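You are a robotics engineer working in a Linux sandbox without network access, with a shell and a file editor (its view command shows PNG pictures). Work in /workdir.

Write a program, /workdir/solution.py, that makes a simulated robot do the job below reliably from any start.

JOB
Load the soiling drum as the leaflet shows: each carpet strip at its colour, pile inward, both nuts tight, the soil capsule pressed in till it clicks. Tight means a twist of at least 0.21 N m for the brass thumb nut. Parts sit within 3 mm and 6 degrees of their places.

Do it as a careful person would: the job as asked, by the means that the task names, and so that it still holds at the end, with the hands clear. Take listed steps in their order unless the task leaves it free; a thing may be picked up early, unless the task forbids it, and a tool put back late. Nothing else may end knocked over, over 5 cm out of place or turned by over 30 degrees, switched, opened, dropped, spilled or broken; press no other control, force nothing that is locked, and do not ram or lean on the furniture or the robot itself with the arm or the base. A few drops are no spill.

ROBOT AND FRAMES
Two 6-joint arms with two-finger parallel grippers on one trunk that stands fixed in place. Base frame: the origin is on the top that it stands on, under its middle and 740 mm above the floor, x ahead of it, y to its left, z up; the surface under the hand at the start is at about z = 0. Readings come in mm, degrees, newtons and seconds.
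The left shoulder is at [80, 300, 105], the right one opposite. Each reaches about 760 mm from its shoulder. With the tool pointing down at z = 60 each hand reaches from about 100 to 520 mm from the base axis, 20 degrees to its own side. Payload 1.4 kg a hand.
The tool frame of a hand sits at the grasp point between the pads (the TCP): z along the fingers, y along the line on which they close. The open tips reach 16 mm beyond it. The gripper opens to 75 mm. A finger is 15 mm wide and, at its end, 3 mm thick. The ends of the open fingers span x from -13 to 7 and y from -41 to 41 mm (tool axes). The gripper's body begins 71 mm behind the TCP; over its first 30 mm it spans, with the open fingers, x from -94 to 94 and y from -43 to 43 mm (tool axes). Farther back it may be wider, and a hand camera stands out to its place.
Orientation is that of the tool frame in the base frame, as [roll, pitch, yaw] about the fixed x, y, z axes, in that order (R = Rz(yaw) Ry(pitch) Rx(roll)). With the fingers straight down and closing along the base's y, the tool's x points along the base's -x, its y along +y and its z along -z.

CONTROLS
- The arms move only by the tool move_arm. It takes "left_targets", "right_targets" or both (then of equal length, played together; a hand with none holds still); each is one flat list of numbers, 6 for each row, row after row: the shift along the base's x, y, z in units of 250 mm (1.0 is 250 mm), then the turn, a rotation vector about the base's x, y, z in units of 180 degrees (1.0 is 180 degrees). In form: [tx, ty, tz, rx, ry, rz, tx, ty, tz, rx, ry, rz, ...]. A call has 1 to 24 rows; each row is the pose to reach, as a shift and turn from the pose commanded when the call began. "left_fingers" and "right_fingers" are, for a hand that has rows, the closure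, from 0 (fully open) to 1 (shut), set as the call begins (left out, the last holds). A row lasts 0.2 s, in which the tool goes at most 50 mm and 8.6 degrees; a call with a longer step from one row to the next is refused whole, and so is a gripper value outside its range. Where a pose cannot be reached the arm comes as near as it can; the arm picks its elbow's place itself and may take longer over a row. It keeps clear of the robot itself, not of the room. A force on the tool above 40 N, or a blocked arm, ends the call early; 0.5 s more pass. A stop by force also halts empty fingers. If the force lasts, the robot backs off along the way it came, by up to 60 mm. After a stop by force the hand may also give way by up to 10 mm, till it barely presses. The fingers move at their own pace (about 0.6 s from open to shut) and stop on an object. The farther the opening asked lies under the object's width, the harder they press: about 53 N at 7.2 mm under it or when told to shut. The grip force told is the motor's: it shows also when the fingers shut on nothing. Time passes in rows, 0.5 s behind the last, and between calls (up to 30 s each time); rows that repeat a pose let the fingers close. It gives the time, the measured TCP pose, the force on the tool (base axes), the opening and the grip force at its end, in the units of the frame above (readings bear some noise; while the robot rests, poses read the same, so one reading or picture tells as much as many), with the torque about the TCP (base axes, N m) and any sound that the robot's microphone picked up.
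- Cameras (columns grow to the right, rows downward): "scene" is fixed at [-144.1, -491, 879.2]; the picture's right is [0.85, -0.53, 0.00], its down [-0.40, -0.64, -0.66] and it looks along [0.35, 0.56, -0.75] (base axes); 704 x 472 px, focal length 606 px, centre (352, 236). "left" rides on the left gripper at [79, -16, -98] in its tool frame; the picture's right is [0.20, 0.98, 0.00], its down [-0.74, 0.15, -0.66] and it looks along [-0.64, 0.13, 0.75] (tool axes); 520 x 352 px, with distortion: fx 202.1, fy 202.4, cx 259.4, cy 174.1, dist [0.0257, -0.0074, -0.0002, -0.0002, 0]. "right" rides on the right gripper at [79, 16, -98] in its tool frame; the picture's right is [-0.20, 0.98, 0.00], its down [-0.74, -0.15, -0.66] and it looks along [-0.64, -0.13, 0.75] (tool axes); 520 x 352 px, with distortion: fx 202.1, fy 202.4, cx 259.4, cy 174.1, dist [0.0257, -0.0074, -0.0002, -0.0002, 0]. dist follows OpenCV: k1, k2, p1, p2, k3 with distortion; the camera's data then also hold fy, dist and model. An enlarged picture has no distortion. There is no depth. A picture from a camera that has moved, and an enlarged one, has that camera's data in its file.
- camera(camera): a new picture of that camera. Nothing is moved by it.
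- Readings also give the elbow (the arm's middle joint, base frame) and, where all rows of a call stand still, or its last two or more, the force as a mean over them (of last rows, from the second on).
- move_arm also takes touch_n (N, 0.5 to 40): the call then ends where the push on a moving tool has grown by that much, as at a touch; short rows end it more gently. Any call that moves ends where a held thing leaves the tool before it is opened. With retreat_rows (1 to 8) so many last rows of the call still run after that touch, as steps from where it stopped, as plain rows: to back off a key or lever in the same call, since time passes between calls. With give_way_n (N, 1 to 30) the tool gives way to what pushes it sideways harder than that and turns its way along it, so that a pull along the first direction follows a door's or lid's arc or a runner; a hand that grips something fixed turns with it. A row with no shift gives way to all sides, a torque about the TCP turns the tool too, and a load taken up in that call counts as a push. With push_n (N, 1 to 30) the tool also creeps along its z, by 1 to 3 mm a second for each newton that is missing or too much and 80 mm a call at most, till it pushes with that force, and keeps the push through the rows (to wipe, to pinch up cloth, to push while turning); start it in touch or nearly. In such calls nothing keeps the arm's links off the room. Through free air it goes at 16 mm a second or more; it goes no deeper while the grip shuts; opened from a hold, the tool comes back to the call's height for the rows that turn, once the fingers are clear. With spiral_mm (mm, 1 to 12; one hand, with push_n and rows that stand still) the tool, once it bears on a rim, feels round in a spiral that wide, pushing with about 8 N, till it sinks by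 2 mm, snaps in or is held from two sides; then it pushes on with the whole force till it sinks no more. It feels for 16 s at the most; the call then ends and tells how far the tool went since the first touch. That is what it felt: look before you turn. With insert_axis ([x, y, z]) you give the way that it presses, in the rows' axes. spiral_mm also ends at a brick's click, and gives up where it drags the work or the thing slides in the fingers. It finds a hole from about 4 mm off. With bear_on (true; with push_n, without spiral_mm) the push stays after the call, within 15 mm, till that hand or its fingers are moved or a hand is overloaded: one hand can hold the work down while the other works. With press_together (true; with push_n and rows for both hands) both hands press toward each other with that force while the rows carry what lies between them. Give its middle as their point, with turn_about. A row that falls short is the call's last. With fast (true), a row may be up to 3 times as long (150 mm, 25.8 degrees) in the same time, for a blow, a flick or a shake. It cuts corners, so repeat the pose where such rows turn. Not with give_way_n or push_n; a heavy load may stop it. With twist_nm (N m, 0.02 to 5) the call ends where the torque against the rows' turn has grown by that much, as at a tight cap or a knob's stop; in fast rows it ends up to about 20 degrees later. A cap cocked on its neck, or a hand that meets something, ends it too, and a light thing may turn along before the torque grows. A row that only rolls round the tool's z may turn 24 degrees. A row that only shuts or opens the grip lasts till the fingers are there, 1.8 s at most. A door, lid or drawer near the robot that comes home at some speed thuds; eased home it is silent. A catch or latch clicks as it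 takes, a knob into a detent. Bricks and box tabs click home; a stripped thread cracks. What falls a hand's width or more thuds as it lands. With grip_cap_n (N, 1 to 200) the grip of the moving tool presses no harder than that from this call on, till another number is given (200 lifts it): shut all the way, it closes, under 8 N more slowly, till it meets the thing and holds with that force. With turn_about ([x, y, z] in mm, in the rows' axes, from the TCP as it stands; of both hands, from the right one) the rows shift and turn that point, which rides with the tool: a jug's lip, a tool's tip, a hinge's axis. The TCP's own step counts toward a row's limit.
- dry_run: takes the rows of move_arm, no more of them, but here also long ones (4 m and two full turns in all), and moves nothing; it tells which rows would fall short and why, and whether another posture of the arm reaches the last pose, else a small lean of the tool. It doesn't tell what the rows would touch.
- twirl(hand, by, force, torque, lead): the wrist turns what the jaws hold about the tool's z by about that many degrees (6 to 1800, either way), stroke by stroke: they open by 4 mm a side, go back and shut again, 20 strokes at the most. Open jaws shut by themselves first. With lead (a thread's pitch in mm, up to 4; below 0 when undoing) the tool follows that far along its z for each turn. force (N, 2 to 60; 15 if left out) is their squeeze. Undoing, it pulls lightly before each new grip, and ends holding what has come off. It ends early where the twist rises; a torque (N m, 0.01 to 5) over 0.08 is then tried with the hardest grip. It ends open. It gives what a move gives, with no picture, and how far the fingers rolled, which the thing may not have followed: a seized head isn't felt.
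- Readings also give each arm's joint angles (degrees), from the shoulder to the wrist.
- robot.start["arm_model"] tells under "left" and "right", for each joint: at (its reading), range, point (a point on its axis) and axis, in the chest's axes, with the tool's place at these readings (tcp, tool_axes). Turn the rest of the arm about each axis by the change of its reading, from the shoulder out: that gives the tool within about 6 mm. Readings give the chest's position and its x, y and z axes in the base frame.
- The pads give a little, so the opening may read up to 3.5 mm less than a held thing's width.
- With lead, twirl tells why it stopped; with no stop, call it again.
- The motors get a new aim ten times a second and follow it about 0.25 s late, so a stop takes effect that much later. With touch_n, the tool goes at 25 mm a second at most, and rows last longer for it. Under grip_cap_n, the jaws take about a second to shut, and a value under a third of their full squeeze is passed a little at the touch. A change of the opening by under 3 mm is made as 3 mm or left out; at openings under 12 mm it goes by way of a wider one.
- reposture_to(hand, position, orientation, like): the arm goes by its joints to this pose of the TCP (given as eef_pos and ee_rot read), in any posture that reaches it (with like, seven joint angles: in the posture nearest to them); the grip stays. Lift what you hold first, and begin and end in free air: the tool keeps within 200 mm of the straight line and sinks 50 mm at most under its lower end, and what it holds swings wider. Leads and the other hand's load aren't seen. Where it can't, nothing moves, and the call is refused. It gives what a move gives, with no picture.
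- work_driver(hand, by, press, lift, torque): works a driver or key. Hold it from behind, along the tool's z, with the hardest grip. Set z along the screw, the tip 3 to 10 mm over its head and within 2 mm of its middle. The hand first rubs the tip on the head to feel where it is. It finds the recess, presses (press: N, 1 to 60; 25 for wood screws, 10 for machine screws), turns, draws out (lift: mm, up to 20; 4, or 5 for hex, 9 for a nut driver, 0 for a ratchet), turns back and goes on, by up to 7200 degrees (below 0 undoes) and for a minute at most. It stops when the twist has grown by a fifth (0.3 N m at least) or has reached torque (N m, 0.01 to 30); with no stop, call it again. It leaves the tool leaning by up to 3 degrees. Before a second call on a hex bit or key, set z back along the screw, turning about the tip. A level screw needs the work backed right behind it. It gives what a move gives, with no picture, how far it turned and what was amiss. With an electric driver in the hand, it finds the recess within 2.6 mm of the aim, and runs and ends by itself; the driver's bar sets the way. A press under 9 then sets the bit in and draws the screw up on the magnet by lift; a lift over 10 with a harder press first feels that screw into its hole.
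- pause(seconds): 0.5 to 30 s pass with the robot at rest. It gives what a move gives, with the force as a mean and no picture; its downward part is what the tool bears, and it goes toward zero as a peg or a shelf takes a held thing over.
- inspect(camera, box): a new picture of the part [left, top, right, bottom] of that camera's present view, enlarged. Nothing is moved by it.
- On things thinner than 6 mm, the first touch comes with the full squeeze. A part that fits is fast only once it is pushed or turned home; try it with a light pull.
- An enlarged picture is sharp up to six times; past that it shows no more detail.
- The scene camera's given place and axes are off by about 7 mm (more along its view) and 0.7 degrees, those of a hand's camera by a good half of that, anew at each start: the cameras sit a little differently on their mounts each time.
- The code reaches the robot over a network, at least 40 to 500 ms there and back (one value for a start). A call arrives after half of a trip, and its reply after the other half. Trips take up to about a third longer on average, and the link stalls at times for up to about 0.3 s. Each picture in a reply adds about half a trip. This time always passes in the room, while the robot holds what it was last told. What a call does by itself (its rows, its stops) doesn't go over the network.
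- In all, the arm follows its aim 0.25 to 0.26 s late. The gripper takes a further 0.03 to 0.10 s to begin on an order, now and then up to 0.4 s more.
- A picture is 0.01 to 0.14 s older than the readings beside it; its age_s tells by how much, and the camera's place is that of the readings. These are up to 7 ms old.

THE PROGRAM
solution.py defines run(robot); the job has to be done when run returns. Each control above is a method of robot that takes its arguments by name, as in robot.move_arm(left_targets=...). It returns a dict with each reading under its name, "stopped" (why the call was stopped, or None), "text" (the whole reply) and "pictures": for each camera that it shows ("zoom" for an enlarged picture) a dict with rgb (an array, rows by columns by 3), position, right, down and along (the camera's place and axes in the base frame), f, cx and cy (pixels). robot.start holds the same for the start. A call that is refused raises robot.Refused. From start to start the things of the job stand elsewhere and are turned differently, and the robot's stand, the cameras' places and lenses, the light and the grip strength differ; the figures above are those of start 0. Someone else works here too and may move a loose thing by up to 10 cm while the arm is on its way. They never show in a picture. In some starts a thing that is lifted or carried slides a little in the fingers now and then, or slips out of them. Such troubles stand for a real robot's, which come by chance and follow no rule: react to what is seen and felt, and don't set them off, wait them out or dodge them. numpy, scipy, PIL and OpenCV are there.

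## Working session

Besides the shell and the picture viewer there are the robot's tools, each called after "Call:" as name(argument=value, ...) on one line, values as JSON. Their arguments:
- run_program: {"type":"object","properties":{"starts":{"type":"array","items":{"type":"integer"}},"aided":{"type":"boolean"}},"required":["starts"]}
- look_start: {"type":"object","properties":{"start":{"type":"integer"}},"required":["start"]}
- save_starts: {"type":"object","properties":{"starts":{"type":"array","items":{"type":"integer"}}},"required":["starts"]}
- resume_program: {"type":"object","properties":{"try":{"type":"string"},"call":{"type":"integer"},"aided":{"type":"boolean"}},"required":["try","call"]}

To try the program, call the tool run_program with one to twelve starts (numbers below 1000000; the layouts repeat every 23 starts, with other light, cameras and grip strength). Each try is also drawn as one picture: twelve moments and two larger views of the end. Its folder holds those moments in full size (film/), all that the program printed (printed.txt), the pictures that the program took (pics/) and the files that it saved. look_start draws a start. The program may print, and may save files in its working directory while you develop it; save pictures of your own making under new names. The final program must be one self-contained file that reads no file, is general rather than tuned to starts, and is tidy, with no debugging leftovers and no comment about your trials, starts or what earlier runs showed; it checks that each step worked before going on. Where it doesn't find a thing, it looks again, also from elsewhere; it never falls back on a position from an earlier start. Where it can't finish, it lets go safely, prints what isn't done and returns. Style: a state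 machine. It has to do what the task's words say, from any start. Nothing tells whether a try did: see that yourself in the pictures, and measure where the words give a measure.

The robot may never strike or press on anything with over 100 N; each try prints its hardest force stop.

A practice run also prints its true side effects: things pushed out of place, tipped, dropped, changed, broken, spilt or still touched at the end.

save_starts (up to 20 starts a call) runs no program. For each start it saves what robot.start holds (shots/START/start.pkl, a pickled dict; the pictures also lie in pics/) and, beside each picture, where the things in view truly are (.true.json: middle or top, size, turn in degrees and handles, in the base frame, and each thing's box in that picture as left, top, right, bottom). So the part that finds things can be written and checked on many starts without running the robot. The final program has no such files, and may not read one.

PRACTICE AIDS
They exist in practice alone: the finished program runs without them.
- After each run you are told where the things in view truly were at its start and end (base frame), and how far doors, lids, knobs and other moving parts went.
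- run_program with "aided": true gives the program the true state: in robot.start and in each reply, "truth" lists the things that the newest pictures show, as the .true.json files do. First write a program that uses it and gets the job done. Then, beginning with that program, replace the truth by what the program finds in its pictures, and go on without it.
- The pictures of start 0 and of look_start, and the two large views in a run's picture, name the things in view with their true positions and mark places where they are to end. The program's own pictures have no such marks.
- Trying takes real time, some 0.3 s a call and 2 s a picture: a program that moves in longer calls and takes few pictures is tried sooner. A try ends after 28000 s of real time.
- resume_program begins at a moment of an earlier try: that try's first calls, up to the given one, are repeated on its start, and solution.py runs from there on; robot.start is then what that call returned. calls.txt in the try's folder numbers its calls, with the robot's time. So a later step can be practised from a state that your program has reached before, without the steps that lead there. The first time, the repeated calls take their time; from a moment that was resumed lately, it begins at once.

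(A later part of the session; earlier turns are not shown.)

```bash
cd /workdir && ls && cat src/10_geometry.py src/20_vision.py
```

```text
cams5.pkl
devlib.py
drumfit.py
kin.py
lib0.py
m1.py
m2.py
m3.py
m4.py
m5.py
pics
runs
shots
solution.py
src
start0
t1.py
tools_montage.py
v
vis0.py
import cv2
import numpy as np
from scipy.optimize import least_squares
from scipy.spatial.transform import Rotation

# Lengths are in mm, angles in degrees, poses are 4 x 4 matrices.
# The world frame is the base frame, pinned to the drum once that has been found.

inv = np.linalg.inv
norm = np.linalg.norm
UP = np.array([0.0, 0.0, 1.0])


class Trouble(Exception):
    """A step did not work as planned."""


# ---------------------------------------------------------------- geometry

def pose(shift=(0, 0, 0), turn=(0, 0, 0)):
    """The pose with this origin and this rotation vector."""
    T = np.eye(4)
    T[:3, :3] = cv2.Rodrigues(np.radians(np.asarray(turn, float)))[0]
    T[:3, 3] = shift
    return T


def rx(angle):
    return pose(turn=(angle, 0, 0))


def ry(angle):
    return pose(turn=(0, angle, 0))


def rz(angle):
    return pose(turn=(0, 0, angle))


def at(x=0.0, y=0.0, z=0.0):
    return pose((x, y, z))


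def turn_of(R):
    return Rotation.from_matrix(R[:3, :3]).as_rotvec(degrees=True)


def gap(A, B):
    """Shift and turn, in world axes, that take pose A to pose B."""
    return np.r_[B[:3, 3] - A[:3, 3], turn_of(B[:3, :3] @ A[:3, :3].T)]


def nudged(T, step):
    """T shifted, and turned about its own origin, in world axes."""
    out = pose(turn=step[3:]) @ T
    out[:3, 3] = T[:3, 3] + step[:3]
    return out


def apply(T, points):
    return np.asarray(points, float) @ T[:3, :3].T + T[:3, 3]


def unit(v):
    v = np.asarray(v, float)
    return v / (norm(v, axis=-1, keepdims=True) + 1e-12)


def wrap(angle, period=360.0):
    return (angle + period / 2) % period - period / 2


def bearing(v):
    return np.degrees(np.arctan2(v[1], v[0]))


def heading(angle):
    return np.array([np.cos(np.radians(angle)), np.sin(np.radians(angle)), 0.0])


def tilt_of(T):
    return np.degrees(np.arccos(np.clip(abs(T[2, 2]), 0, 1)))


def upright(T):
    """T with its z axis set straight up."""
    return pose(T[:3, 3]) @ rz(bearing(T[:3, 0]))


def grid(*axes):
    return np.stack(np.meshgrid(*axes, indexing="ij"), -1).reshape(-1, len(axes))


def span(half, step):
    n = int(np.ceil(half / step))
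    return np.arange(-n, n + 1) * float(step)


FINGERS_DOWN = ry(180)
# ---------------------------------------------------------------- pictures and outlines
# An outline is an array of edge samples in a thing's own frame. Each row holds a point, the
# edge's direction, a direction to its inner side, and the colour that grows toward that side.

ANY = (0, 0, 0)
RED = (1, -1, 0)
YELLOW = (0.5, 0.5, -1)
WARM = (1, 0, -1)
GREEN = (-1, 1, 0)
BLUE = (-1, 0, 1)
DARK = (-0.33, -0.33, -0.33)
PALE = (0.33, 0.33, 0.33)


def samples(points, along, inward, colour):
    return np.hstack(np.broadcast_arrays(*[np.atleast_2d(np.asarray(a, float))
                                           for a in (points, along, inward, colour)]))


def placed(T, outline):
    R = T[:3, :3].T
    return samples(apply(T, outline[:, :3]), outline[:, 3:6] @ R, outline[:, 6:9] @ R, outline[:, 9:])


def line(a, b, inward, colour, count):
    a, b = np.array(a, float), np.array(b, float)
    return samples(np.linspace(a, b, count), unit(b - a), inward, colour)


def spokes(count):
    return np.array([heading(a) for a in (np.arange(count) + 0.5) * 360 / count])


def circle(radius, z, colour, count, hollow=False):
    out = spokes(count)
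    return samples(out * radius + UP * z, np.cross(UP, out), out if hollow else -out, colour)


def cylinder(eye, radius, bottom, top, colour, count, hollow=False, sides=0):
    """The silhouette of an upright cylinder, or of a bore, from an eye above it."""
    out = spokes(count)
    facing = (out @ eye > radius) != hollow
    rim = circle(radius, top, colour, count, hollow)
    rim[facing, 2] = bottom
    parts = [rim]
    if sides and norm(eye[:2]) > 2 * radius:
        for way in (-1, 1):
            n = heading(bearing(eye) + way * np.degrees(np.arccos(radius / norm(eye[:2]))))
            parts.append(line(n * radius + UP * (bottom + 2), n * radius + UP * (top - 2), -n, colour, sides))
    return np.vstack(parts)


def ball(eye, middle, radius, colour, count):
    ray = unit(eye - middle)
    a = unit(np.cross(ray, (0.1, 1, 0)))
    out = spokes(count)[:, :2] @ np.array([a, np.cross(ray, a)])
    sine = radius / norm(eye - middle)
    return samples(middle + radius * (out * np.sqrt(1 - sine ** 2) + ray * sine), np.cross(ray, out), -out, colour)


class View:
    """A picture with the pose of its camera."""

    def __init__(self, picture, T=None):
        self.image = picture["rgb"].astype(np.float32)
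        self.size = np.array(self.image.shape[1::-1])
        self.f = np.array([picture["f"], picture.get("fy", picture["f"])])
        self.centre = np.array([picture["cx"], picture["cy"]]) - 0.5
        self.dist = np.array(picture.get("dist", np.zeros(5)), float)
        if T is None:
            axes = np.array([picture["right"], picture["down"], picture["along"]]).T
            T = pose(picture["position"], turn_of(axes))
        self.T = T

    @property
    def eye(self):
        return self.T[:3, 3]

    def project(self, points):
        local = (np.asarray(points, float) - self.eye) @ self.T[:3, :3]
        xy = local[..., :2] / np.maximum(local[..., 2:], 1.0)
        r2 = np.minimum((xy ** 2).sum(-1, keepdims=True), 3.5)
        return xy * (1 + self.dist[0] * r2 + self.dist[1] * r2 ** 2) * self.f + self.centre

    def rays(self, pixels):
        xy = (np.atleast_2d(pixels) - self.centre) / self.f
        r2 = (xy ** 2).sum(-1, keepdims=True)
        xy = xy / (1 + self.dist[0] * r2 + self.dist[1] * r2 ** 2)
        return np.c_[xy, np.ones(len(xy))] @ self.T[:3, :3].T

    def on_level(self, pixels, z):
        """Where the rays through these pixels meet the height z."""
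        rays = self.rays(pixels)
        return self.eye + rays * ((z - self.eye[2]) / np.minimum(rays[:, 2], -1e-3))[:, None]

    def scale(self, point):
        """Pixels to the millimetre at this point."""
        return self.f[0] / max((np.asarray(point) - self.eye) @ self.T[:3, 2], 1.0)

    def inside(self, pixels, margin=3):
        return ((pixels >= margin) & (pixels <= self.size - 1 - margin)).all(-1)

    def read(self, pixels, image=None, how=cv2.INTER_LINEAR):
        """The picture's values at these pixels."""
        image = self.image if image is None else image
        flat = np.clip(pixels, -9, 9999).reshape(-1, 2).astype(np.float32)
        block = np.resize(flat, (len(flat) // 512 + 1, 512, 2))
        values = cv2.remap(image, block, None, how, borderMode=cv2.BORDER_REPLICATE)
        return values.reshape(-1, *image.shape[2:])[:len(flat)].reshape(pixels.shape[:-1] + image.shape[2:])

    def normals(self, outline):
        """Pixels and inward picture normals of an outline in world axes."""
        pixels = self.project(outline[:, :3])
        along = unit(self.project(outline[:, :3] + 0.1 * outline[:, 3:6]) - pixels)
        normal = along[:, ::-1] * (1, -1)
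        inward = self.project(outline[:, :3] + 0.1 * outline[:, 6:9]) - pixels
        return pixels, normal * np.where((normal * inward).sum(1) < 0, -1, 1)[:, None]

    def edges(self, outline, reach, contrast):
        """The best edge within reach pixels of each sample: seen, found, its pixel, its normal."""
        pixels, normal = self.normals(outline)
        steps = span(reach + 1.5, 0.5)
        across = pixels[:, None] + normal[:, None] * steps[None, :, None]
        along = (normal[:, ::-1] * (1, -1))[:, None]
        profile = np.mean([self.read(across + along * k, how=cv2.INTER_CUBIC) for k in (-1.5, -0.5, 0.5, 1.5)], 0)
        rise = strength(profile[:, 4:] - profile[:, :-4], outline[:, None, 9:])
        steps = steps[2:-2]
        peak = (rise[:, 1:-1] >= rise[:, :-2]) & (rise[:, 1:-1] >= rise[:, 2:]) & (rise[:, 1:-1] > contrast)
        merit = np.where(peak, np.sqrt(np.abs(rise[:, 1:-1])) / (1 + (steps[1:-1] / reach) ** 2), 0)
        best = merit.argmax(1) + 1
        before, top, after = (rise[np.arange(len(best)), best + k] for k in (-1, 0, 1))
        offset = steps[best] + 0.25 * (before - after) / np.minimum(before - 2 * top + after, -1e-6)
        seen = self.inside(pixels)
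        return seen, seen & peak.any(1), pixels + normal * offset[:, None], normal


def strength(change, colour):
    return np.where(colour.any(-1), (change * colour).sum(-1), norm(change, axis=-1) * 0.6)


def search(view, shape, poses, step):
    """The one of these poses at which the shape's outline lies best on the picture's edges."""
    poses = np.array(poses)
    middle = poses[len(poses) // 2]
    outline = shape(apply(inv(middle), view.eye))
    blur = max(0.8, 0.5 * step * view.scale(middle[:3, 3]))
    smooth = cv2.GaussianBlur(view.image, (0, 0), blur)
    slope_x = cv2.Sobel(smooth, cv2.CV_32F, 1, 0, scale=blur * 2.5 / 8)
    slope_y = cv2.Sobel(smooth, cv2.CV_32F, 0, 1, scale=blur * 2.5 / 8)
    scores = []
    for batch in np.array_split(poses, len(poses) // 500 + 1):
        def pixels_of(points):
            return view.project(points @ batch[:, :3, :3].transpose(0, 2, 1) + batch[:, None, :3, 3])
        pixels = pixels_of(outline[:, :3])
        normal = unit(pixels_of(outline[:, :3] + outline[:, 3:6]) - pixels)[..., ::-1] * (1, -1)
        inward = pixels_of(outline[:, :3] + 0.1 * outline[:, 6:9]) - pixels
        normal *= np.sign((normal * inward).sum(-1, keepdims=True))
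        change = view.read(pixels, slope_x) * normal[..., :1] + view.read(pixels, slope_y) * normal[..., 1:]
        scores.append((np.tanh(strength(change, outline[:, 9:]) / 30) * view.inside(pixels)).mean(1))
    return poses[np.concatenate(scores).argmax()]


def around(T, step, x=0, y=0, z=0, yaws=(0,)):
    """Poses on a grid round T, in its own axes."""
    shifts = grid(span(x, step), span(y, step), span(z, step))
    out = []
    for yaw in yaws:
        batch = np.tile(T @ rz(yaw), (len(shifts), 1, 1))
        batch[:, :3, 3] = apply(T, shifts)
        out.append(batch)
    return np.concatenate(out)


class Fit:
    """A pose fitted to the edges in one or more pictures, held to a guess by its spread."""

    def __init__(self, sights, guess, spread, reaches=(2.0, 1.0, 0.5), start=None, contrast=8):
        self.T = guess if start is None else start
        firmness = 1 / np.array(spread, float) ** 2
        for reach in reaches:
            matches = [self._match(view, shape, reach, contrast) for view, shape in sights]
            for _ in range(4):
                rows, errors, widths = (np.concatenate(a) for a in zip(*[self._errors(*m[1:]) for m in matches]))
                weights = 1 / (1 + (errors / widths) ** 2) ** 2
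                off = inv(guess) @ self.T
                self.information = (rows.T * weights) @ rows + np.diag(firmness)
                pull = (rows.T * weights) @ errors + firmness * np.r_[off[:3, 3], turn_of(off)]
                step = -np.linalg.solve(self.information, pull)
                self.T = self.T @ pose(step[:3], step[3:])
        self.hits = int((np.abs(errors) < 1.5 * widths).sum())
        self.share = self.hits / max(sum(m[0] for m in matches), 1)

    def _match(self, view, shape, reach, contrast):
        outline = shape(apply(inv(self.T), view.eye))
        reach = max(1.5, reach * view.scale(apply(self.T, outline[:, :3].mean(0))))
        seen, found, pixels, normals = view.edges(placed(self.T, outline), reach, contrast)
        return seen.sum(), view, outline[found, :3], pixels[found], normals[found], 0.2 + reach / 4

    def _errors(self, view, points, pixels, normals, width):
        def error(shift):
            return ((view.project(apply(self.T, points + shift)) - pixels) * normals).sum(1)
        errors = error(0)
        slope = np.stack([(error(0.01 * axis) - errors) / 0.01 for axis in np.eye(3)], 1)
        return np.c_[slope, np.radians(np.cross(points, slope))], errors, np.full(len(errors), width)

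    def doubt(self, point=(0, 0, 0)):
        """How far this point of the thing would be off if the edges were off by a pixel."""
        lever = np.c_[np.eye(3), np.radians(np.cross(np.eye(3), point)).T]
        return float(np.sqrt(np.trace(lever @ inv(self.information) @ lever.T)))
```

```bash
cd /workdir && cat src/30_things.py src/40_arm.py devlib.py tools_montage.py
```

```text
# ---------------------------------------------------------------- the parts' shapes

FLANGE_Z, FLANGE_R, MARK_R = 78.0, 98.0, 85.6
FLOOR_Z, WALL_R = 6.0, 57.5
STUD_R, STUD_TOP = 86.5, 122.0


def finger_shape(opening):
    def shape(eye):
        parts = []
        for way in (-1, 1):
            def point(thickness, z):
                return 6, way * (opening / 2 + thickness), z
            parts += [line(point(3.4, 12), point(7.1, -9), (0, -way, 0), DARK, 14),
                      line(point(8.5, -14), point(12.6, -24), (0, -way, 0), DARK, 8),
                      line(point(1.5, 15.6), point(2.1, 15.6), -UP, DARK, 4)]
        return np.vstack(parts)
    return shape


def drum_outline():
    """The flange's rim and its six marks. The drum's x axis points at a cream mark."""
    parts = [circle(FLANGE_R, FLANGE_Z, ANY, 72)]
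    for k in range(6):
        colour = RED if k % 2 else YELLOW
        for way in (-1, 1):
            sides = [line((5 * way, -14.5, 0), (5 * way, 14.5, 0), (-way, 0, 0), colour, 10),
                     line((-3, 17 * way, 0), (3, 17 * way, 0), (0, -way, 0), colour, 4)]
            parts.append(placed(rz(60 * k) @ at(MARK_R, 0, FLANGE_Z), np.vstack(sides)))
    return np.vstack(parts)


DRUM_OUTLINE = drum_outline()


def drum_shape(eye):
    return DRUM_OUTLINE


# ---------------------------------------------------------------- finding things by colour

HUES = {"red": (-22, 11), "orange": (8, 29), "yellow": (29, 64), "green": (85, 170)}


def colour_mask(view, name, saturation=0.42, value=45):
    hsv = cv2.cvtColor(cv2.GaussianBlur(view.image, (0, 0), 0.8), cv2.COLOR_RGB2HSV)
    low, high = HUES[name]
    return ((hsv[..., 0] - low) % 360 < high - low) & (hsv[..., 1] > saturation) & (hsv[..., 2] > value)


def blobs(view, mask, z, least, most):
    """The mask's patches as points at the height z, those with a face between least and most mm2."""
    count, labels, stats, middles = cv2.connectedComponentsWithStats(mask.astype(np.uint8))
    found = []
    for i in range(1, count):
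        middle = view.on_level(middles[i], z)[0]
        face = stats[i, cv2.CC_STAT_AREA] / view.scale(middle) ** 2
        if least < face < most and stats[i, cv2.CC_STAT_AREA] > 8 and on_bench(middle):
            found.append(view.on_level(np.argwhere(labels == i)[:, ::-1], z))
    return found


def on_bench(point):
    """Whether a point lies in the part of the top that the arms can work on."""
    return 20 < point[0] < 600 and min(norm(point[:2] - (60, 300)), norm(point[:2] - (60, -300))) < 600


def find_drum(view):
    """Each red patch may be a mark; the drum is where rim and marks then fit."""
    fits = []
    for patch in blobs(view, colour_mask(view, "red"), FLANGE_Z, 90, 600):
        middle = patch.mean(0)
        across = bearing(np.linalg.eigh(np.cov(patch[:, :2].T))[1][:, 0])
        for yaw in (across, across + 180):
            mark = at(*middle[:2]) @ rz(yaw)
            poses = [mark @ rz(a) @ at(MARK_R) for a in span(9, 1.5)]
            start = search(view, drum_shape, poses, 4.0)
            fits.append(Fit([(view, drum_shape)], start, (20, 20, 15, 3, 3, 10), (8, 5, 3, 1.5, 1)))
    fits = [fit for fit in fits if fit.share > 0.5 and fit.hits > 100]
    return max(fits, key=lambda fit: fit.hits).T if fits else None
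# ---------------------------------------------------------------- arms

JOINTS = [0, 1, 3, 4, 5, 6]
FULL_OPENING = 75.0
FINGERTIP = 16.0


def rodrigues(axis, angles):
    """Rotations about one axis, one for each angle."""
    K = np.cross(np.eye(3), axis)
    a = np.radians(angles)[:, None, None]
    return np.eye(3) + np.sin(a) * K + (1 - np.cos(a)) * (K @ K)


class Chain:
    """An arm's kinematics as the robot tells them."""

    def __init__(self, model, chest):
        self.home = np.array(model["at"])[JOINTS]
        self.limits = np.array(model["range"])[JOINTS]
        self.points = np.array(model["point"])[JOINTS] + chest
        self.axes = unit(np.array(model["axis"])[JOINTS])
        self.tool = pose(np.array(model["tcp"]) + chest, turn_of(np.array(model["tool_axes"]).T))

    def forward(self, q):
        """Tool poses and Jacobians for rows of joint angles."""
        T = np.tile(np.eye(4), (len(q), 1, 1))
        axes, points = [], []
        for i, (axis, point) in enumerate(zip(self.axes, self.points)):
            axes.append(T[:, :3, :3] @ axis)
            points.append(T[:, :3, :3] @ point + T[:, :3, 3])
            link = np.tile(np.eye(4), (len(q), 1, 1))
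            link[:, :3, :3] = rodrigues(axis, q[:, i] - self.home[i])
            link[:, :3, 3] = point - link[:, :3, :3] @ point
            T = T @ link
        T = T @ self.tool
        axes, points = np.stack(axes, 2), np.stack(points, 2)
        return T, np.concatenate([np.radians(np.cross(axes, T[:, :3, 3:] - points, axis=1)), axes], 1)

    def solve(self, target, q, forward=None):
        """Joint angles for a pose, searched from q, or None."""
        for _ in range(30):
            T, J = (a[0] for a in (forward or self.forward)(q[None]))
            error = gap(T, target)
            if np.abs(error).max() < 0.01:
                return q
            step = np.linalg.solve(J.T @ J + 1e-3 * np.eye(6), J.T @ error)
            q = q + step * min(1, 25 / np.abs(step).max())
        return None


class Arm:
    """One arm. Its poses are true ones: the readings corrected by what its camera has seen."""

    # Spread of the error terms: joint offsets, stand, tool offset, camera turn, sag and play.
    SPREAD = np.r_[[2.0] * 6, [15.0] * 3, [1.2] * 3, [1.2] * 3, [0.5] * 3, [0.3] * 4, [0.15] * 6]

    def __init__(self, rig, side):
        self.rig, self.side = rig, side
        start = rig.reply
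        self.chain = Chain(start["arm_model"][side], np.array(start["chest position"]))
        self.foot = self.chain.points[0] * (1, 1, 0)
        self.terms = np.zeros(len(self.SPREAD))
        self.sightings = []
        self.fix = np.eye(4)
        self.play = np.zeros(6)
        self.q = self.chain.home
        self.update()
        self.mount = inv(self.reading) @ View(start["pictures"][side]).T

    # ---- readings and the error model

    def update(self):
        reply = self.rig.reply
        turn = Rotation.from_euler("xyz", reply[self.side + "_ee_rot"], degrees=True)
        self.reading = pose(reply[self.side + "_eef_pos"], turn.as_rotvec(degrees=True))
        q = np.array(reply[self.side + "_joint angles"])[JOINTS]
        refined = self.chain.solve(self.reading, q)
        q = q if refined is None else refined
        self.play = np.clip(self.play + (q - self.q) / 0.15, -1, 1)
        self.q = q
        self.width = reply[self.side + "_width"]
        self.force = np.array(reply[self.side + "_wrist_force"])

    def model(self, q, play=0.0, terms=None):
        """True tool poses, and Jacobians, for rows of joint readings."""
        terms = self.terms if terms is None else terms
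        J = self.chain.forward(q)[1]
        sag = J[:, 2] * np.r_[0, terms[18:22], 0]
        T = self.chain.forward(q + terms[:6] + sag + terms[22:] * play)[0]
        stand = pose(self.foot + terms[6:9], terms[9:12]) @ pose(-self.foot)
        return stand @ T @ pose(terms[12:15]), J

    def lens(self, terms=None):
        """The camera's pose in the tool frame."""
        turn = (self.terms if terms is None else terms)[15:18]
        return pose((6, 0, 5), turn) @ pose((-6, 0, -5)) @ self.mount

    @property
    def tool(self):
        return self.fix @ self.model(self.q[None], self.play)[0][0]

    @property
    def camera(self):
        return self.tool @ self.lens()

    def sighted(self, camera, learn):
        """Take the camera's true pose, as found from the drum, for this posture."""
        if learn and all(np.abs(self.q - q).max() > 3 for q, _, _ in self.sightings):
            self.sightings.append((self.q, self.play, camera))
            self.calibrate()
        self.fix = camera @ inv(self.model(self.q[None], self.play)[0][0] @ self.lens())

    def calibrate(self):
        q, play, cameras = (np.array(a) for a in zip(*self.sightings))
        focus = inv(self.mount) @ at(z=50)

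        def misfit(terms):
            off = inv(cameras @ focus) @ self.model(q, play, terms)[0] @ self.lens(terms) @ focus
            turn = Rotation.from_matrix(off[:, :3, :3]).as_rotvec(degrees=True)
            error = np.c_[off[:, :3, 3] / 0.4, turn / 0.2]
            return np.r_[(error / (1 + (error / 4) ** 2) ** 0.25).ravel(), terms / self.SPREAD]

        self.terms = least_squares(misfit, self.terms, x_scale=self.SPREAD, max_nfev=8).x

    # ---- planning

    def joints_for(self, target, margin=2.5, near=None):
        """The joint readings at which the tool truly has this pose, or None."""
        if near is None:
            near = self.chain.home.copy()
            azimuth = bearing(target[:3, 3] - self.foot)
            near[0] += azimuth * self.chain.axes[0, 2]
            near[5] += wrap(bearing(-target[:3, 0]) - azimuth) * np.sign(self.chain.axes[5, 2])
        q = self.chain.solve(inv(self.fix) @ target, near, self.model)
        low, high = self.chain.limits.T
        return q if q is not None and (q > low + margin).all() and (q < high - margin).all() else None

    def reaches(self, *targets, margin=2.5):
        return all(self.joints_for(T, margin) is not None for T in targets)

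    def azimuth(self, point):
        return bearing(np.asarray(point) - self.foot)

    def leaned(self, point, yaw, lean):
        """The pose at point with the fingers down, turned by yaw, leaning away from the shoulder."""
        return pose(point, -lean * heading(self.azimuth(point) + 90)) @ rz(yaw) @ FINGERS_DOWN

    def raised(self, T, z):
        """T taken to the height z, with as little extra lean as the wrist needs."""
        for lean in range(0, 61, 3):
            high = nudged(T, np.r_[0, 0, z - T[2, 3], -lean * heading(self.azimuth(T[:3, 3]) + 90)])
            if self.reaches(high, margin=4):
                return high
        raise Trouble("the %s arm cannot reach over the place" % self.side)

    # ---- moving

    def send(self, rows, **options):
        """Play rows of shifts and turns, counted from the present command."""
        rows = np.asarray(rows, float) / ([250.0] * 3 + [180.0] * 3)
        return self.rig.call("move_arm", **{self.side + "_targets": rows.ravel().tolist()}, **options)

    def follow(self, joints, **options):
        """Pass through these joint readings. True if nothing stopped the arm."""
        path = self.chain.forward(np.array(joints))[0]
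        origin = self.chain.forward(self.q[None])[0][0]
        for first in range(0, len(path), 23):
            part = path[first:first + 23]
            if self.send([gap(origin, T) for T in [*part, part[-1]]], **options)["stopped"]:
                return False
            origin = part[-1]
        return True

    def travel(self, *targets, stride=38.0):
        """Swing by the joints through these poses."""
        joints, q = [], self.q
        for target in targets:
            goal = self.joints_for(target, 1.0)
            if goal is None:
                raise Trouble("a pose is out of the %s arm's reach" % self.side)
            fine = np.linspace(q, goal, 41)
            path = self.chain.forward(fine)[0]
            steps = np.array([gap(a, b) for a, b in zip(path, path[1:])])
            pace = np.maximum(norm(steps[:, :3], axis=1) / stride, norm(steps[:, 3:], axis=1) / 7.5).max()
            joints += list(np.linspace(q, goal, int(pace * 40) + 2)[1:])
            q = goal
        far = norm(gap(self.tool, targets[-1])[:3]) > 100
        if not self.follow(joints):
            raise Trouble("the %s arm was stopped on its way" % self.side)
        if far:
            self.fix = np.eye(4)

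    def glide(self, target, stride=15.0, **options):
        """Go to a pose in a straight line. True if nothing stopped the arm."""
        now = self.fix @ self.model(self.q[None])[0][0]
        step = gap(self.tool, target)
        count = int(max(norm(step[:3]) / stride, norm(step[3:]) / 5)) + 1
        joints = [self.q]
        for i in range(1, count + 1):
            joints.append(self.joints_for(nudged(now, step * i / count), -1.0, joints[-1]))
            if joints[-1] is None:
                raise Trouble("a line is out of the %s arm's reach" % self.side)
        return self.follow(joints[1:], **options)

    def settle(self, target, within=1.0, tries=4):
        """Glide to a pose and take out what friction leaves, by the readings."""
        for i in range(tries):
            error = gap(self.tool, target)
            if norm(error[:3]) < within and norm(error[3:]) < 0.6 * within:
                break
            if not self.glide(nudged(self.tool, error * (0.75 if i else 1.0))):
                raise Trouble("the %s hand met something" % self.side)

    def shift(self, step, **options):
        return self.glide(nudged(self.tool, np.r_[step, 0, 0, 0]), **options)

    def grip(self, opening, force=200.0):
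        closure = float(np.clip(1 - opening / FULL_OPENING, 0, 1))
        self.send(np.zeros((5, 6)), grip_cap_n=force, **{self.side + "_fingers": closure})
        return self.width

    # ---- looking

    def look(self, points=None, most=5.0):
        """A picture of the hand's camera, enlarged round these points if there are any."""
        plain = View(self.rig.first_pictures[self.side], self.camera)
        return View(self.rig.picture(self.side, plain, points, most), self.camera)


class Rig:
    """The robot: its calls, its arms and its fixed camera."""

    def __init__(self, robot):
        self.robot = robot
        self.reply = robot.start
        self.first_pictures = robot.start["pictures"]
        self.scene = View(self.first_pictures["scene"])
        self.left, self.right = Arm(self, "left"), Arm(self, "right")

    def call(self, name, **arguments):
        try:
            self.reply = getattr(self.robot, name)(**arguments)
        except self.robot.Refused as refusal:
            raise Trouble("%s was refused: %s" % (name, refusal))
        self.left.update()
        self.right.update()
        return self.reply

    def picture(self, camera, plain, points, most):
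        if points is not None:
            pixels = np.clip(plain.project(points), 0, plain.size)
            low, high = pixels.min(0), pixels.max(0)
            zoom = min(most, (plain.size / (high - low + 1)).min())
            if zoom > 1.2:
                half = plain.size / zoom / 2
                middle = np.clip((low + high) / 2, half, plain.size - half)
                box = np.round(np.r_[middle - half, middle + half]).astype(int).tolist()
                return self.robot.inspect(camera=camera, box=box)["pictures"]["zoom"]
        return self.robot.camera(camera=camera)["pictures"][camera]

    def overlook(self, points):
        """A picture of the fixed camera, enlarged round these points."""
        return View(self.picture("scene", self.scene, points, 6.0), self.scene.T)
import glob, pickle, sys, os
def source(parts=None):
    return '\n\n'.join(open(f).read() for f in sorted(glob.glob('/workdir/src/[0-9]*.py')))
exec(compile(source(),'core','exec'),globals())
np.set_printoptions(precision=2,suppress=True,linewidth=170)
from tools_montage import montage
def save(path,rgb): cv2.imwrite(path,np.ascontiguousarray(np.clip(rgb,0,255).astype(np.uint8)[...,::-1]))
def draw(view,outline=None,sc=2,col=(0,255,0),im=None,gain=1,pts=None):
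    if im is None: im=cv2.resize(np.clip(view.image*gain,0,255).astype(np.uint8),None,fx=sc,fy=sc,interpolation=cv2.INTER_CUBIC)
    P=outline[:,:3] if outline is not None else pts
    if P is not None:
      for u in view.project(P):
        if np.abs(u).max()<2000: cv2.circle(im,tuple(np.round(((u+.5)*sc-.5)*16).astype(int)),14,col,-1,cv2.LINE_AA,4)
    return im
def show(view,shape,T,**k): return draw(view,placed(T,shape(apply(inv(T),view.eye))),**k)
import sys, cv2, numpy as np
def montage(ims, cols, scale=1.0):
    h=max(i.shape[0] for i in ims); w=max(i.shape[1] for i in ims)
    rows=(len(ims)+cols-1)//cols
    M=np.zeros((rows*h,cols*w,3),np.uint8)
    for k,i in enumerate(ims):
        r,c=divmod(k,cols); M[r*h:r*h+i.shape[0],c*w:c*w+i.shape[1]]=i
    if scale!=1: M=cv2.resize(M,None,fx=scale,fy=scale,interpolation=cv2.INTER_AREA if scale<1 else cv2.INTER_CUBIC)
    return M
if __name__=='__main__':
    out=sys.argv[1]; cols=int(sys.argv[2]); sc=float(sys.argv[3])
    ims=[]
    for f in sys.argv[4:]:
        i=cv2.imread(f); cv2.putText(i,f[-28:],(3,14),0,0.5,(0,255,255),1); ims.append(i)
    cv2.imwrite(out,montage(ims,cols,sc))
```

View /workdir/start0/pics/000_scene.png

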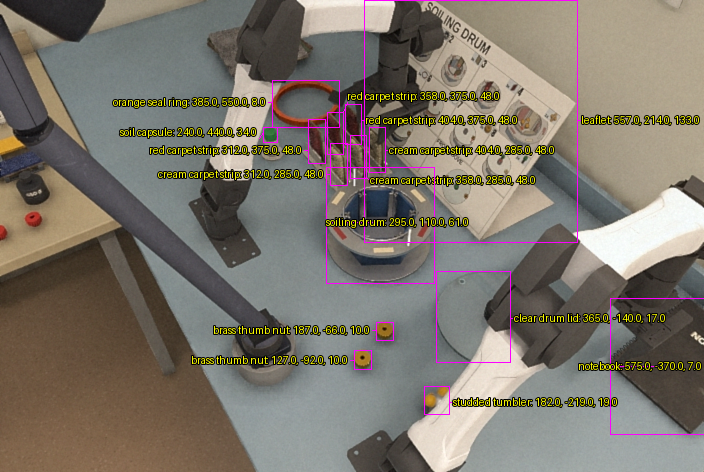

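```bash
cd /workdir && cat solution.py | head -150; ls runs/006_start1 runs/006_start1/pics | head -100; ls v
```

```text
import numpy as np, pickle
from scipy.spatial.transform import Rotation as Rot
def rv(v): return Rot.from_rotvec(v,degrees=True).as_matrix()
def Rz(a): return rv([0,0,a])
DOWN=np.diag([-1.,1.,-1.])
IDX=[0,1,3,4,5,6]
class Kin:
    def __init__(s,start,h):
        m=start['arm_model'][h]; c=np.array(start['chest position'],float)
        s.at=np.array(m['at'])[IDX]; s.rng=np.array(m['range'])[IDX]
        s.pt=np.array(m['point'])[IDX]+c; s.ax=np.array(m['axis'])[IDX]; s.ax/=np.linalg.norm(s.ax,axis=1)[:,None]
        s.p0=np.array(m['tcp'])+c; u,_,v=np.linalg.svd(np.array(m['tool_axes']).T); s.R0=u@v
    def fk(s,q,jac=False):
        R=np.eye(3); t=np.zeros(3); A=[];P=[]
        for i in range(6):
            A.append(R@s.ax[i]); P.append(R@s.pt[i]+t)
            Ri=rv(s.ax[i]*(q[i]-s.at[i])); t=R@(s.pt[i]-Ri@s.pt[i])+t; R=R@Ri
        p=R@s.p0+t; Rt=R@s.R0
        if not jac: return p,Rt
        A=np.array(A);P=np.array(P)
        return p,Rt,np.r_[np.cross(A,p-P).T*np.pi/180,A.T]
    def ik(s,p,R,q=None):
        q=s.at.copy() if q is None else np.array(q,float)
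        for _ in range(60):
            p0,R0,J=s.fk(q,True)
            e=np.r_[p-p0,Rot.from_matrix(R@R0.T).as_rotvec(degrees=True)]
            if np.abs(e).max()<1e-3: break
            d=np.linalg.solve(J.T@J+1e-3*np.eye(6),J.T@e); q=q+d*min(1,20/np.abs(d).max())
        return q,np.abs(e).max()
import cv2, time
def lean(h,p,psi,ln,side=0):
    b=np.array([60,300 if h=='left' else -300]); u=np.r_[np.array(p[:2])-b,0.]; u/=np.linalg.norm(u)
    return rv(np.cross(u,[0,0,1])*ln)@rv(u*side)@Rz(psi)@DOWN
class H:
    def __init__(s,robot):
        s.r=robot; s.last=robot.start; s.log=[]; s.k={h:Kin(pickle.loads(pickle.dumps({k:robot.start[k] for k in ('arm_model','chest position')})),h) for h in('left','right')}
    def pose(s,h):
        return np.array(s.last[h+'_eef_pos'],float), Rot.from_euler('xyz',s.last[h+'_ee_rot'],degrees=True).as_matrix()
    def q(s,h): return np.array(s.last[h+'_joint angles'])[IDX]
    def send(s,h,rows,**kw):
        s.last=s.r.move_arm(**{h+'_targets':[float(x) for x in np.ravel(rows)]},**kw)
        s.log.append(('move',h,rows,kw,{k:v for k,v in s.last.items() if k!='pictures'}))
        if s.last['stopped']: print('STOP',s.last['stopped'])
        for k in s.last:
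            if 'reach' in k or 'sound' in k or 'heard' in k: print(k,s.last[k])
        return s.last
    def rel(s,h,dp,r=(0,0,0),step=30,astep=7,hold=1,**kw):
        dp=np.array(dp,float); r=np.array(r,float)
        n=max(1,int(np.ceil(max(np.linalg.norm(dp)/step,np.linalg.norm(r)/astep))))
        return s.send(h,[np.r_[dp/250,r/180]*min(1,(i+1)/n) for i in range(n+hold)],**kw)
    def jgo(s,h,p,R):
        k=s.k[h]; q0=s.q(h); q1,e=k.ik(np.array(p,float),R)
        if e>0.1 or (q1<k.rng[:,0]+2).any() or (q1>k.rng[:,1]-2).any():
            print('unreachable',p,q1,e); return False
        n=1
        while True:
            P=[k.fk(q0+(q1-q0)*i/n) for i in range(n+1)]
            if max(max(np.linalg.norm(a[0]-b[0])/35,np.degrees(Rot.from_matrix(a[1]@b[1].T).magnitude())/7.5) for a,b in zip(P,P[1:]))<1: break
            n+=1
        for i in range(0,n,23):
            a=P[i]; rows=[np.r_[(b[0]-a[0])/250,Rot.from_matrix(b[1]@a[1].T).as_rotvec(degrees=True)/180] for b in P[i+1:i+24]]
            s.send(h,rows+rows[-1:])
        return True
    def go(s,h,p,R,it=1,**kw):
        for i in range(it):
            p0,R0=s.pose(h)
            s.rel(h,np.array(p)-p0,Rot.from_matrix(R@R0.T).as_rotvec(degrees=True),**kw)
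        s.err(h,p,R)
    def err(s,h,p,R):
        p0,R0=s.pose(h)
        print(h,'err',np.round(p0-p,1),np.round(Rot.from_matrix(R0@R.T).as_rotvec(degrees=True),1),'F',s.last[h+'_wrist_force'])
    def pic(s,cam,box=None,tag=''):
        r=s.r.camera(camera=cam) if box is None else s.r.inspect(camera=cam,box=box)
        p=r['pictures'][cam if box is None else 'zoom']
        s.log.append(('pic',cam,box,tag,p,{k:v for k,v in s.last.items() if k!='pictures'}))
        return p
    def save(s): pickle.dump(s.log,open('log.pkl','wb'))
def box(u,v,z): return [u-260/z,v-176/z,u+260/z,v+176/z]
def zoom_at(h,hand,X,z,tag):
    p,R=h.pose(hand); sg=1 if hand=='left' else -1
    pc=p+R@[78.6,-16.6*sg,-97.8]; A=np.array([[.204*sg,.979,0],[-.738,.153*sg,-.657],[-.643,.134*sg,.754]])
    y=A@R.T@(np.array(X)-pc); u=259.4+202*y[0]/y[2]; v=174+202*y[1]/y[2]
    u=np.clip(u,260/z,520-260/z); v=np.clip(v,176/z,352-176/z)
    h.pic(hand,box(u,v,z),tag)
def run(robot):
    h=H(robot)
    for hand,sg in (('left',1),('right',-1)):
        p=[390,300*sg,190]; h.jgo(hand,p,lean(hand,p,0,15))
    def at(hand,p,psi,ln,sd=0):
        R=lean(hand,p,psi,ln,sd); h.jgo(hand,p,R); h.go(hand,p,R)
    at('right',[200,-200,120],30,5)
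    for f in (0,.5,.8,1):
        h.rel('right',[0,0,0],right_fingers=f,hold=5); h.pic('right',box(260,175,3),'fing'); print(h.last['right_width'])
    h.rel('right',[0,0,0],right_fingers=0,hold=5)
    at('right',[135,-110,90],60,0); h.pic('right'); zoom_at(h,'right',[125,-109,19],3,'tumb')
    at('right',[240,-125,70],40,0); h.pic('right'); zoom_at(h,'right',[239,-129,10],4,'nut')
    at('right',[390,-125,110],60,15); h.pic('right'); zoom_at(h,'right',[374,-139,20],4,'knob'); zoom_at(h,'right',[374,-53,3],4,'hole')
    at('right',[390,-300,190],0,15)
    at('left',[240,440,130],30,0); h.pic('left'); zoom_at(h,'left',[240,440,40],3,'caps')
    at('left',[390,540,100],30,0); h.pic('left'); zoom_at(h,'left',[383,470,10],3,'ring')
    at('left',[330,330,150],0,0); h.pic('left'); zoom_at(h,'left',[312,285,60],3,'strip'); zoom_at(h,'left',[312,375,60],3,'strip')
    at('left',[312,285,130],-90,5); h.pic('left'); zoom_at(h,'left',[312,285,70],3,'strip')
    at('left',[312,285,130],90,5); h.pic('left'); zoom_at(h,'left',[312,285,70],3,'strip')
    at('left',[330,150,170],-39,10)
    at('left',[180,120,110],-50,0)
    for f in (0,.5,.8,1):
        h.rel('left',[0,0,0],left_fingers=f,hold=5); h.pic('left',box(260,175,3),'fing'); print(h.last['left_width'])
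    at('left',[180,120,165],-50,10)
    at('left',[295,110,165],-30,8); h.rel('left',[0,0,0],left_fingers=0.5,hold=5); h.pic('left')
    at('right',[290,-110,190],85,35); h.pic('right'); zoom_at(h,'right',[295,110,190],2.5,'lfing'); h.pic('scene',[330,100,470,260])
    at('left',[295,110,165],-90,8); h.pic('left');  zoom_at(h,'right',[295,110,190],2.5,'lfing'); h.pic('scene',[330,100,470,260])
    at('left',[295,110,165],0,8); h.pic('left');  zoom_at(h,'right',[295,110,190],2.5,'lfing'); h.pic('scene',[330,100,470,260])
    h.save()
runs/006_start1:
calls.txt
film
film.png
log.pkl
pics
printed.txt
solution.py

runs/006_start1/pics:
000_left.json
000_left.png
000_right.json
000_right.png
000_scene.json
000_scene.png
007_zoom.json
007_zoom.png
010_zoom.json
010_zoom.png
012_zoom.json
012_zoom.png
014_zoom.json
014_zoom.png
019_right.json
019_right.png
020_zoom.json
020_zoom.png
024_right.json
024_right.png
025_zoom.json
025_zoom.png
028_right.json
028_right.png
029_zoom.json
029_zoom.png
030_zoom.json
030_zoom.png
036_left.json
036_left.png
037_zoom.json
037_zoom.png
040_left.json
040_left.png
041_zoom.json
041_zoom.png
044_left.json
044_left.png
045_zoom.json
045_zoom.png
046_zoom.json
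046_zoom.png
050_left.json
050_left.png
051_zoom.json
051_zoom.png
056_left.json
056_left.png
057_zoom.json
057_zoom.png
065_zoom.json
065_zoom.png
067_zoom.json
067_zoom.png
069_zoom.json
069_zoom.png
072_zoom.json
072_zoom.png
079_left.json
079_left.png
083_right.json
083_right.png
084_zoom.json
084_zoom.png
085_zoom.json
085_zoom.png
088_left.json
088_left.png
090_zoom.json
090_zoom.png
091_zoom.json
091_zoom.png
094_left.json
094_left.png
095_zoom.json
095_zoom.png
096_zoom.json
096_zoom.png
a.png
b.png
c.png
```

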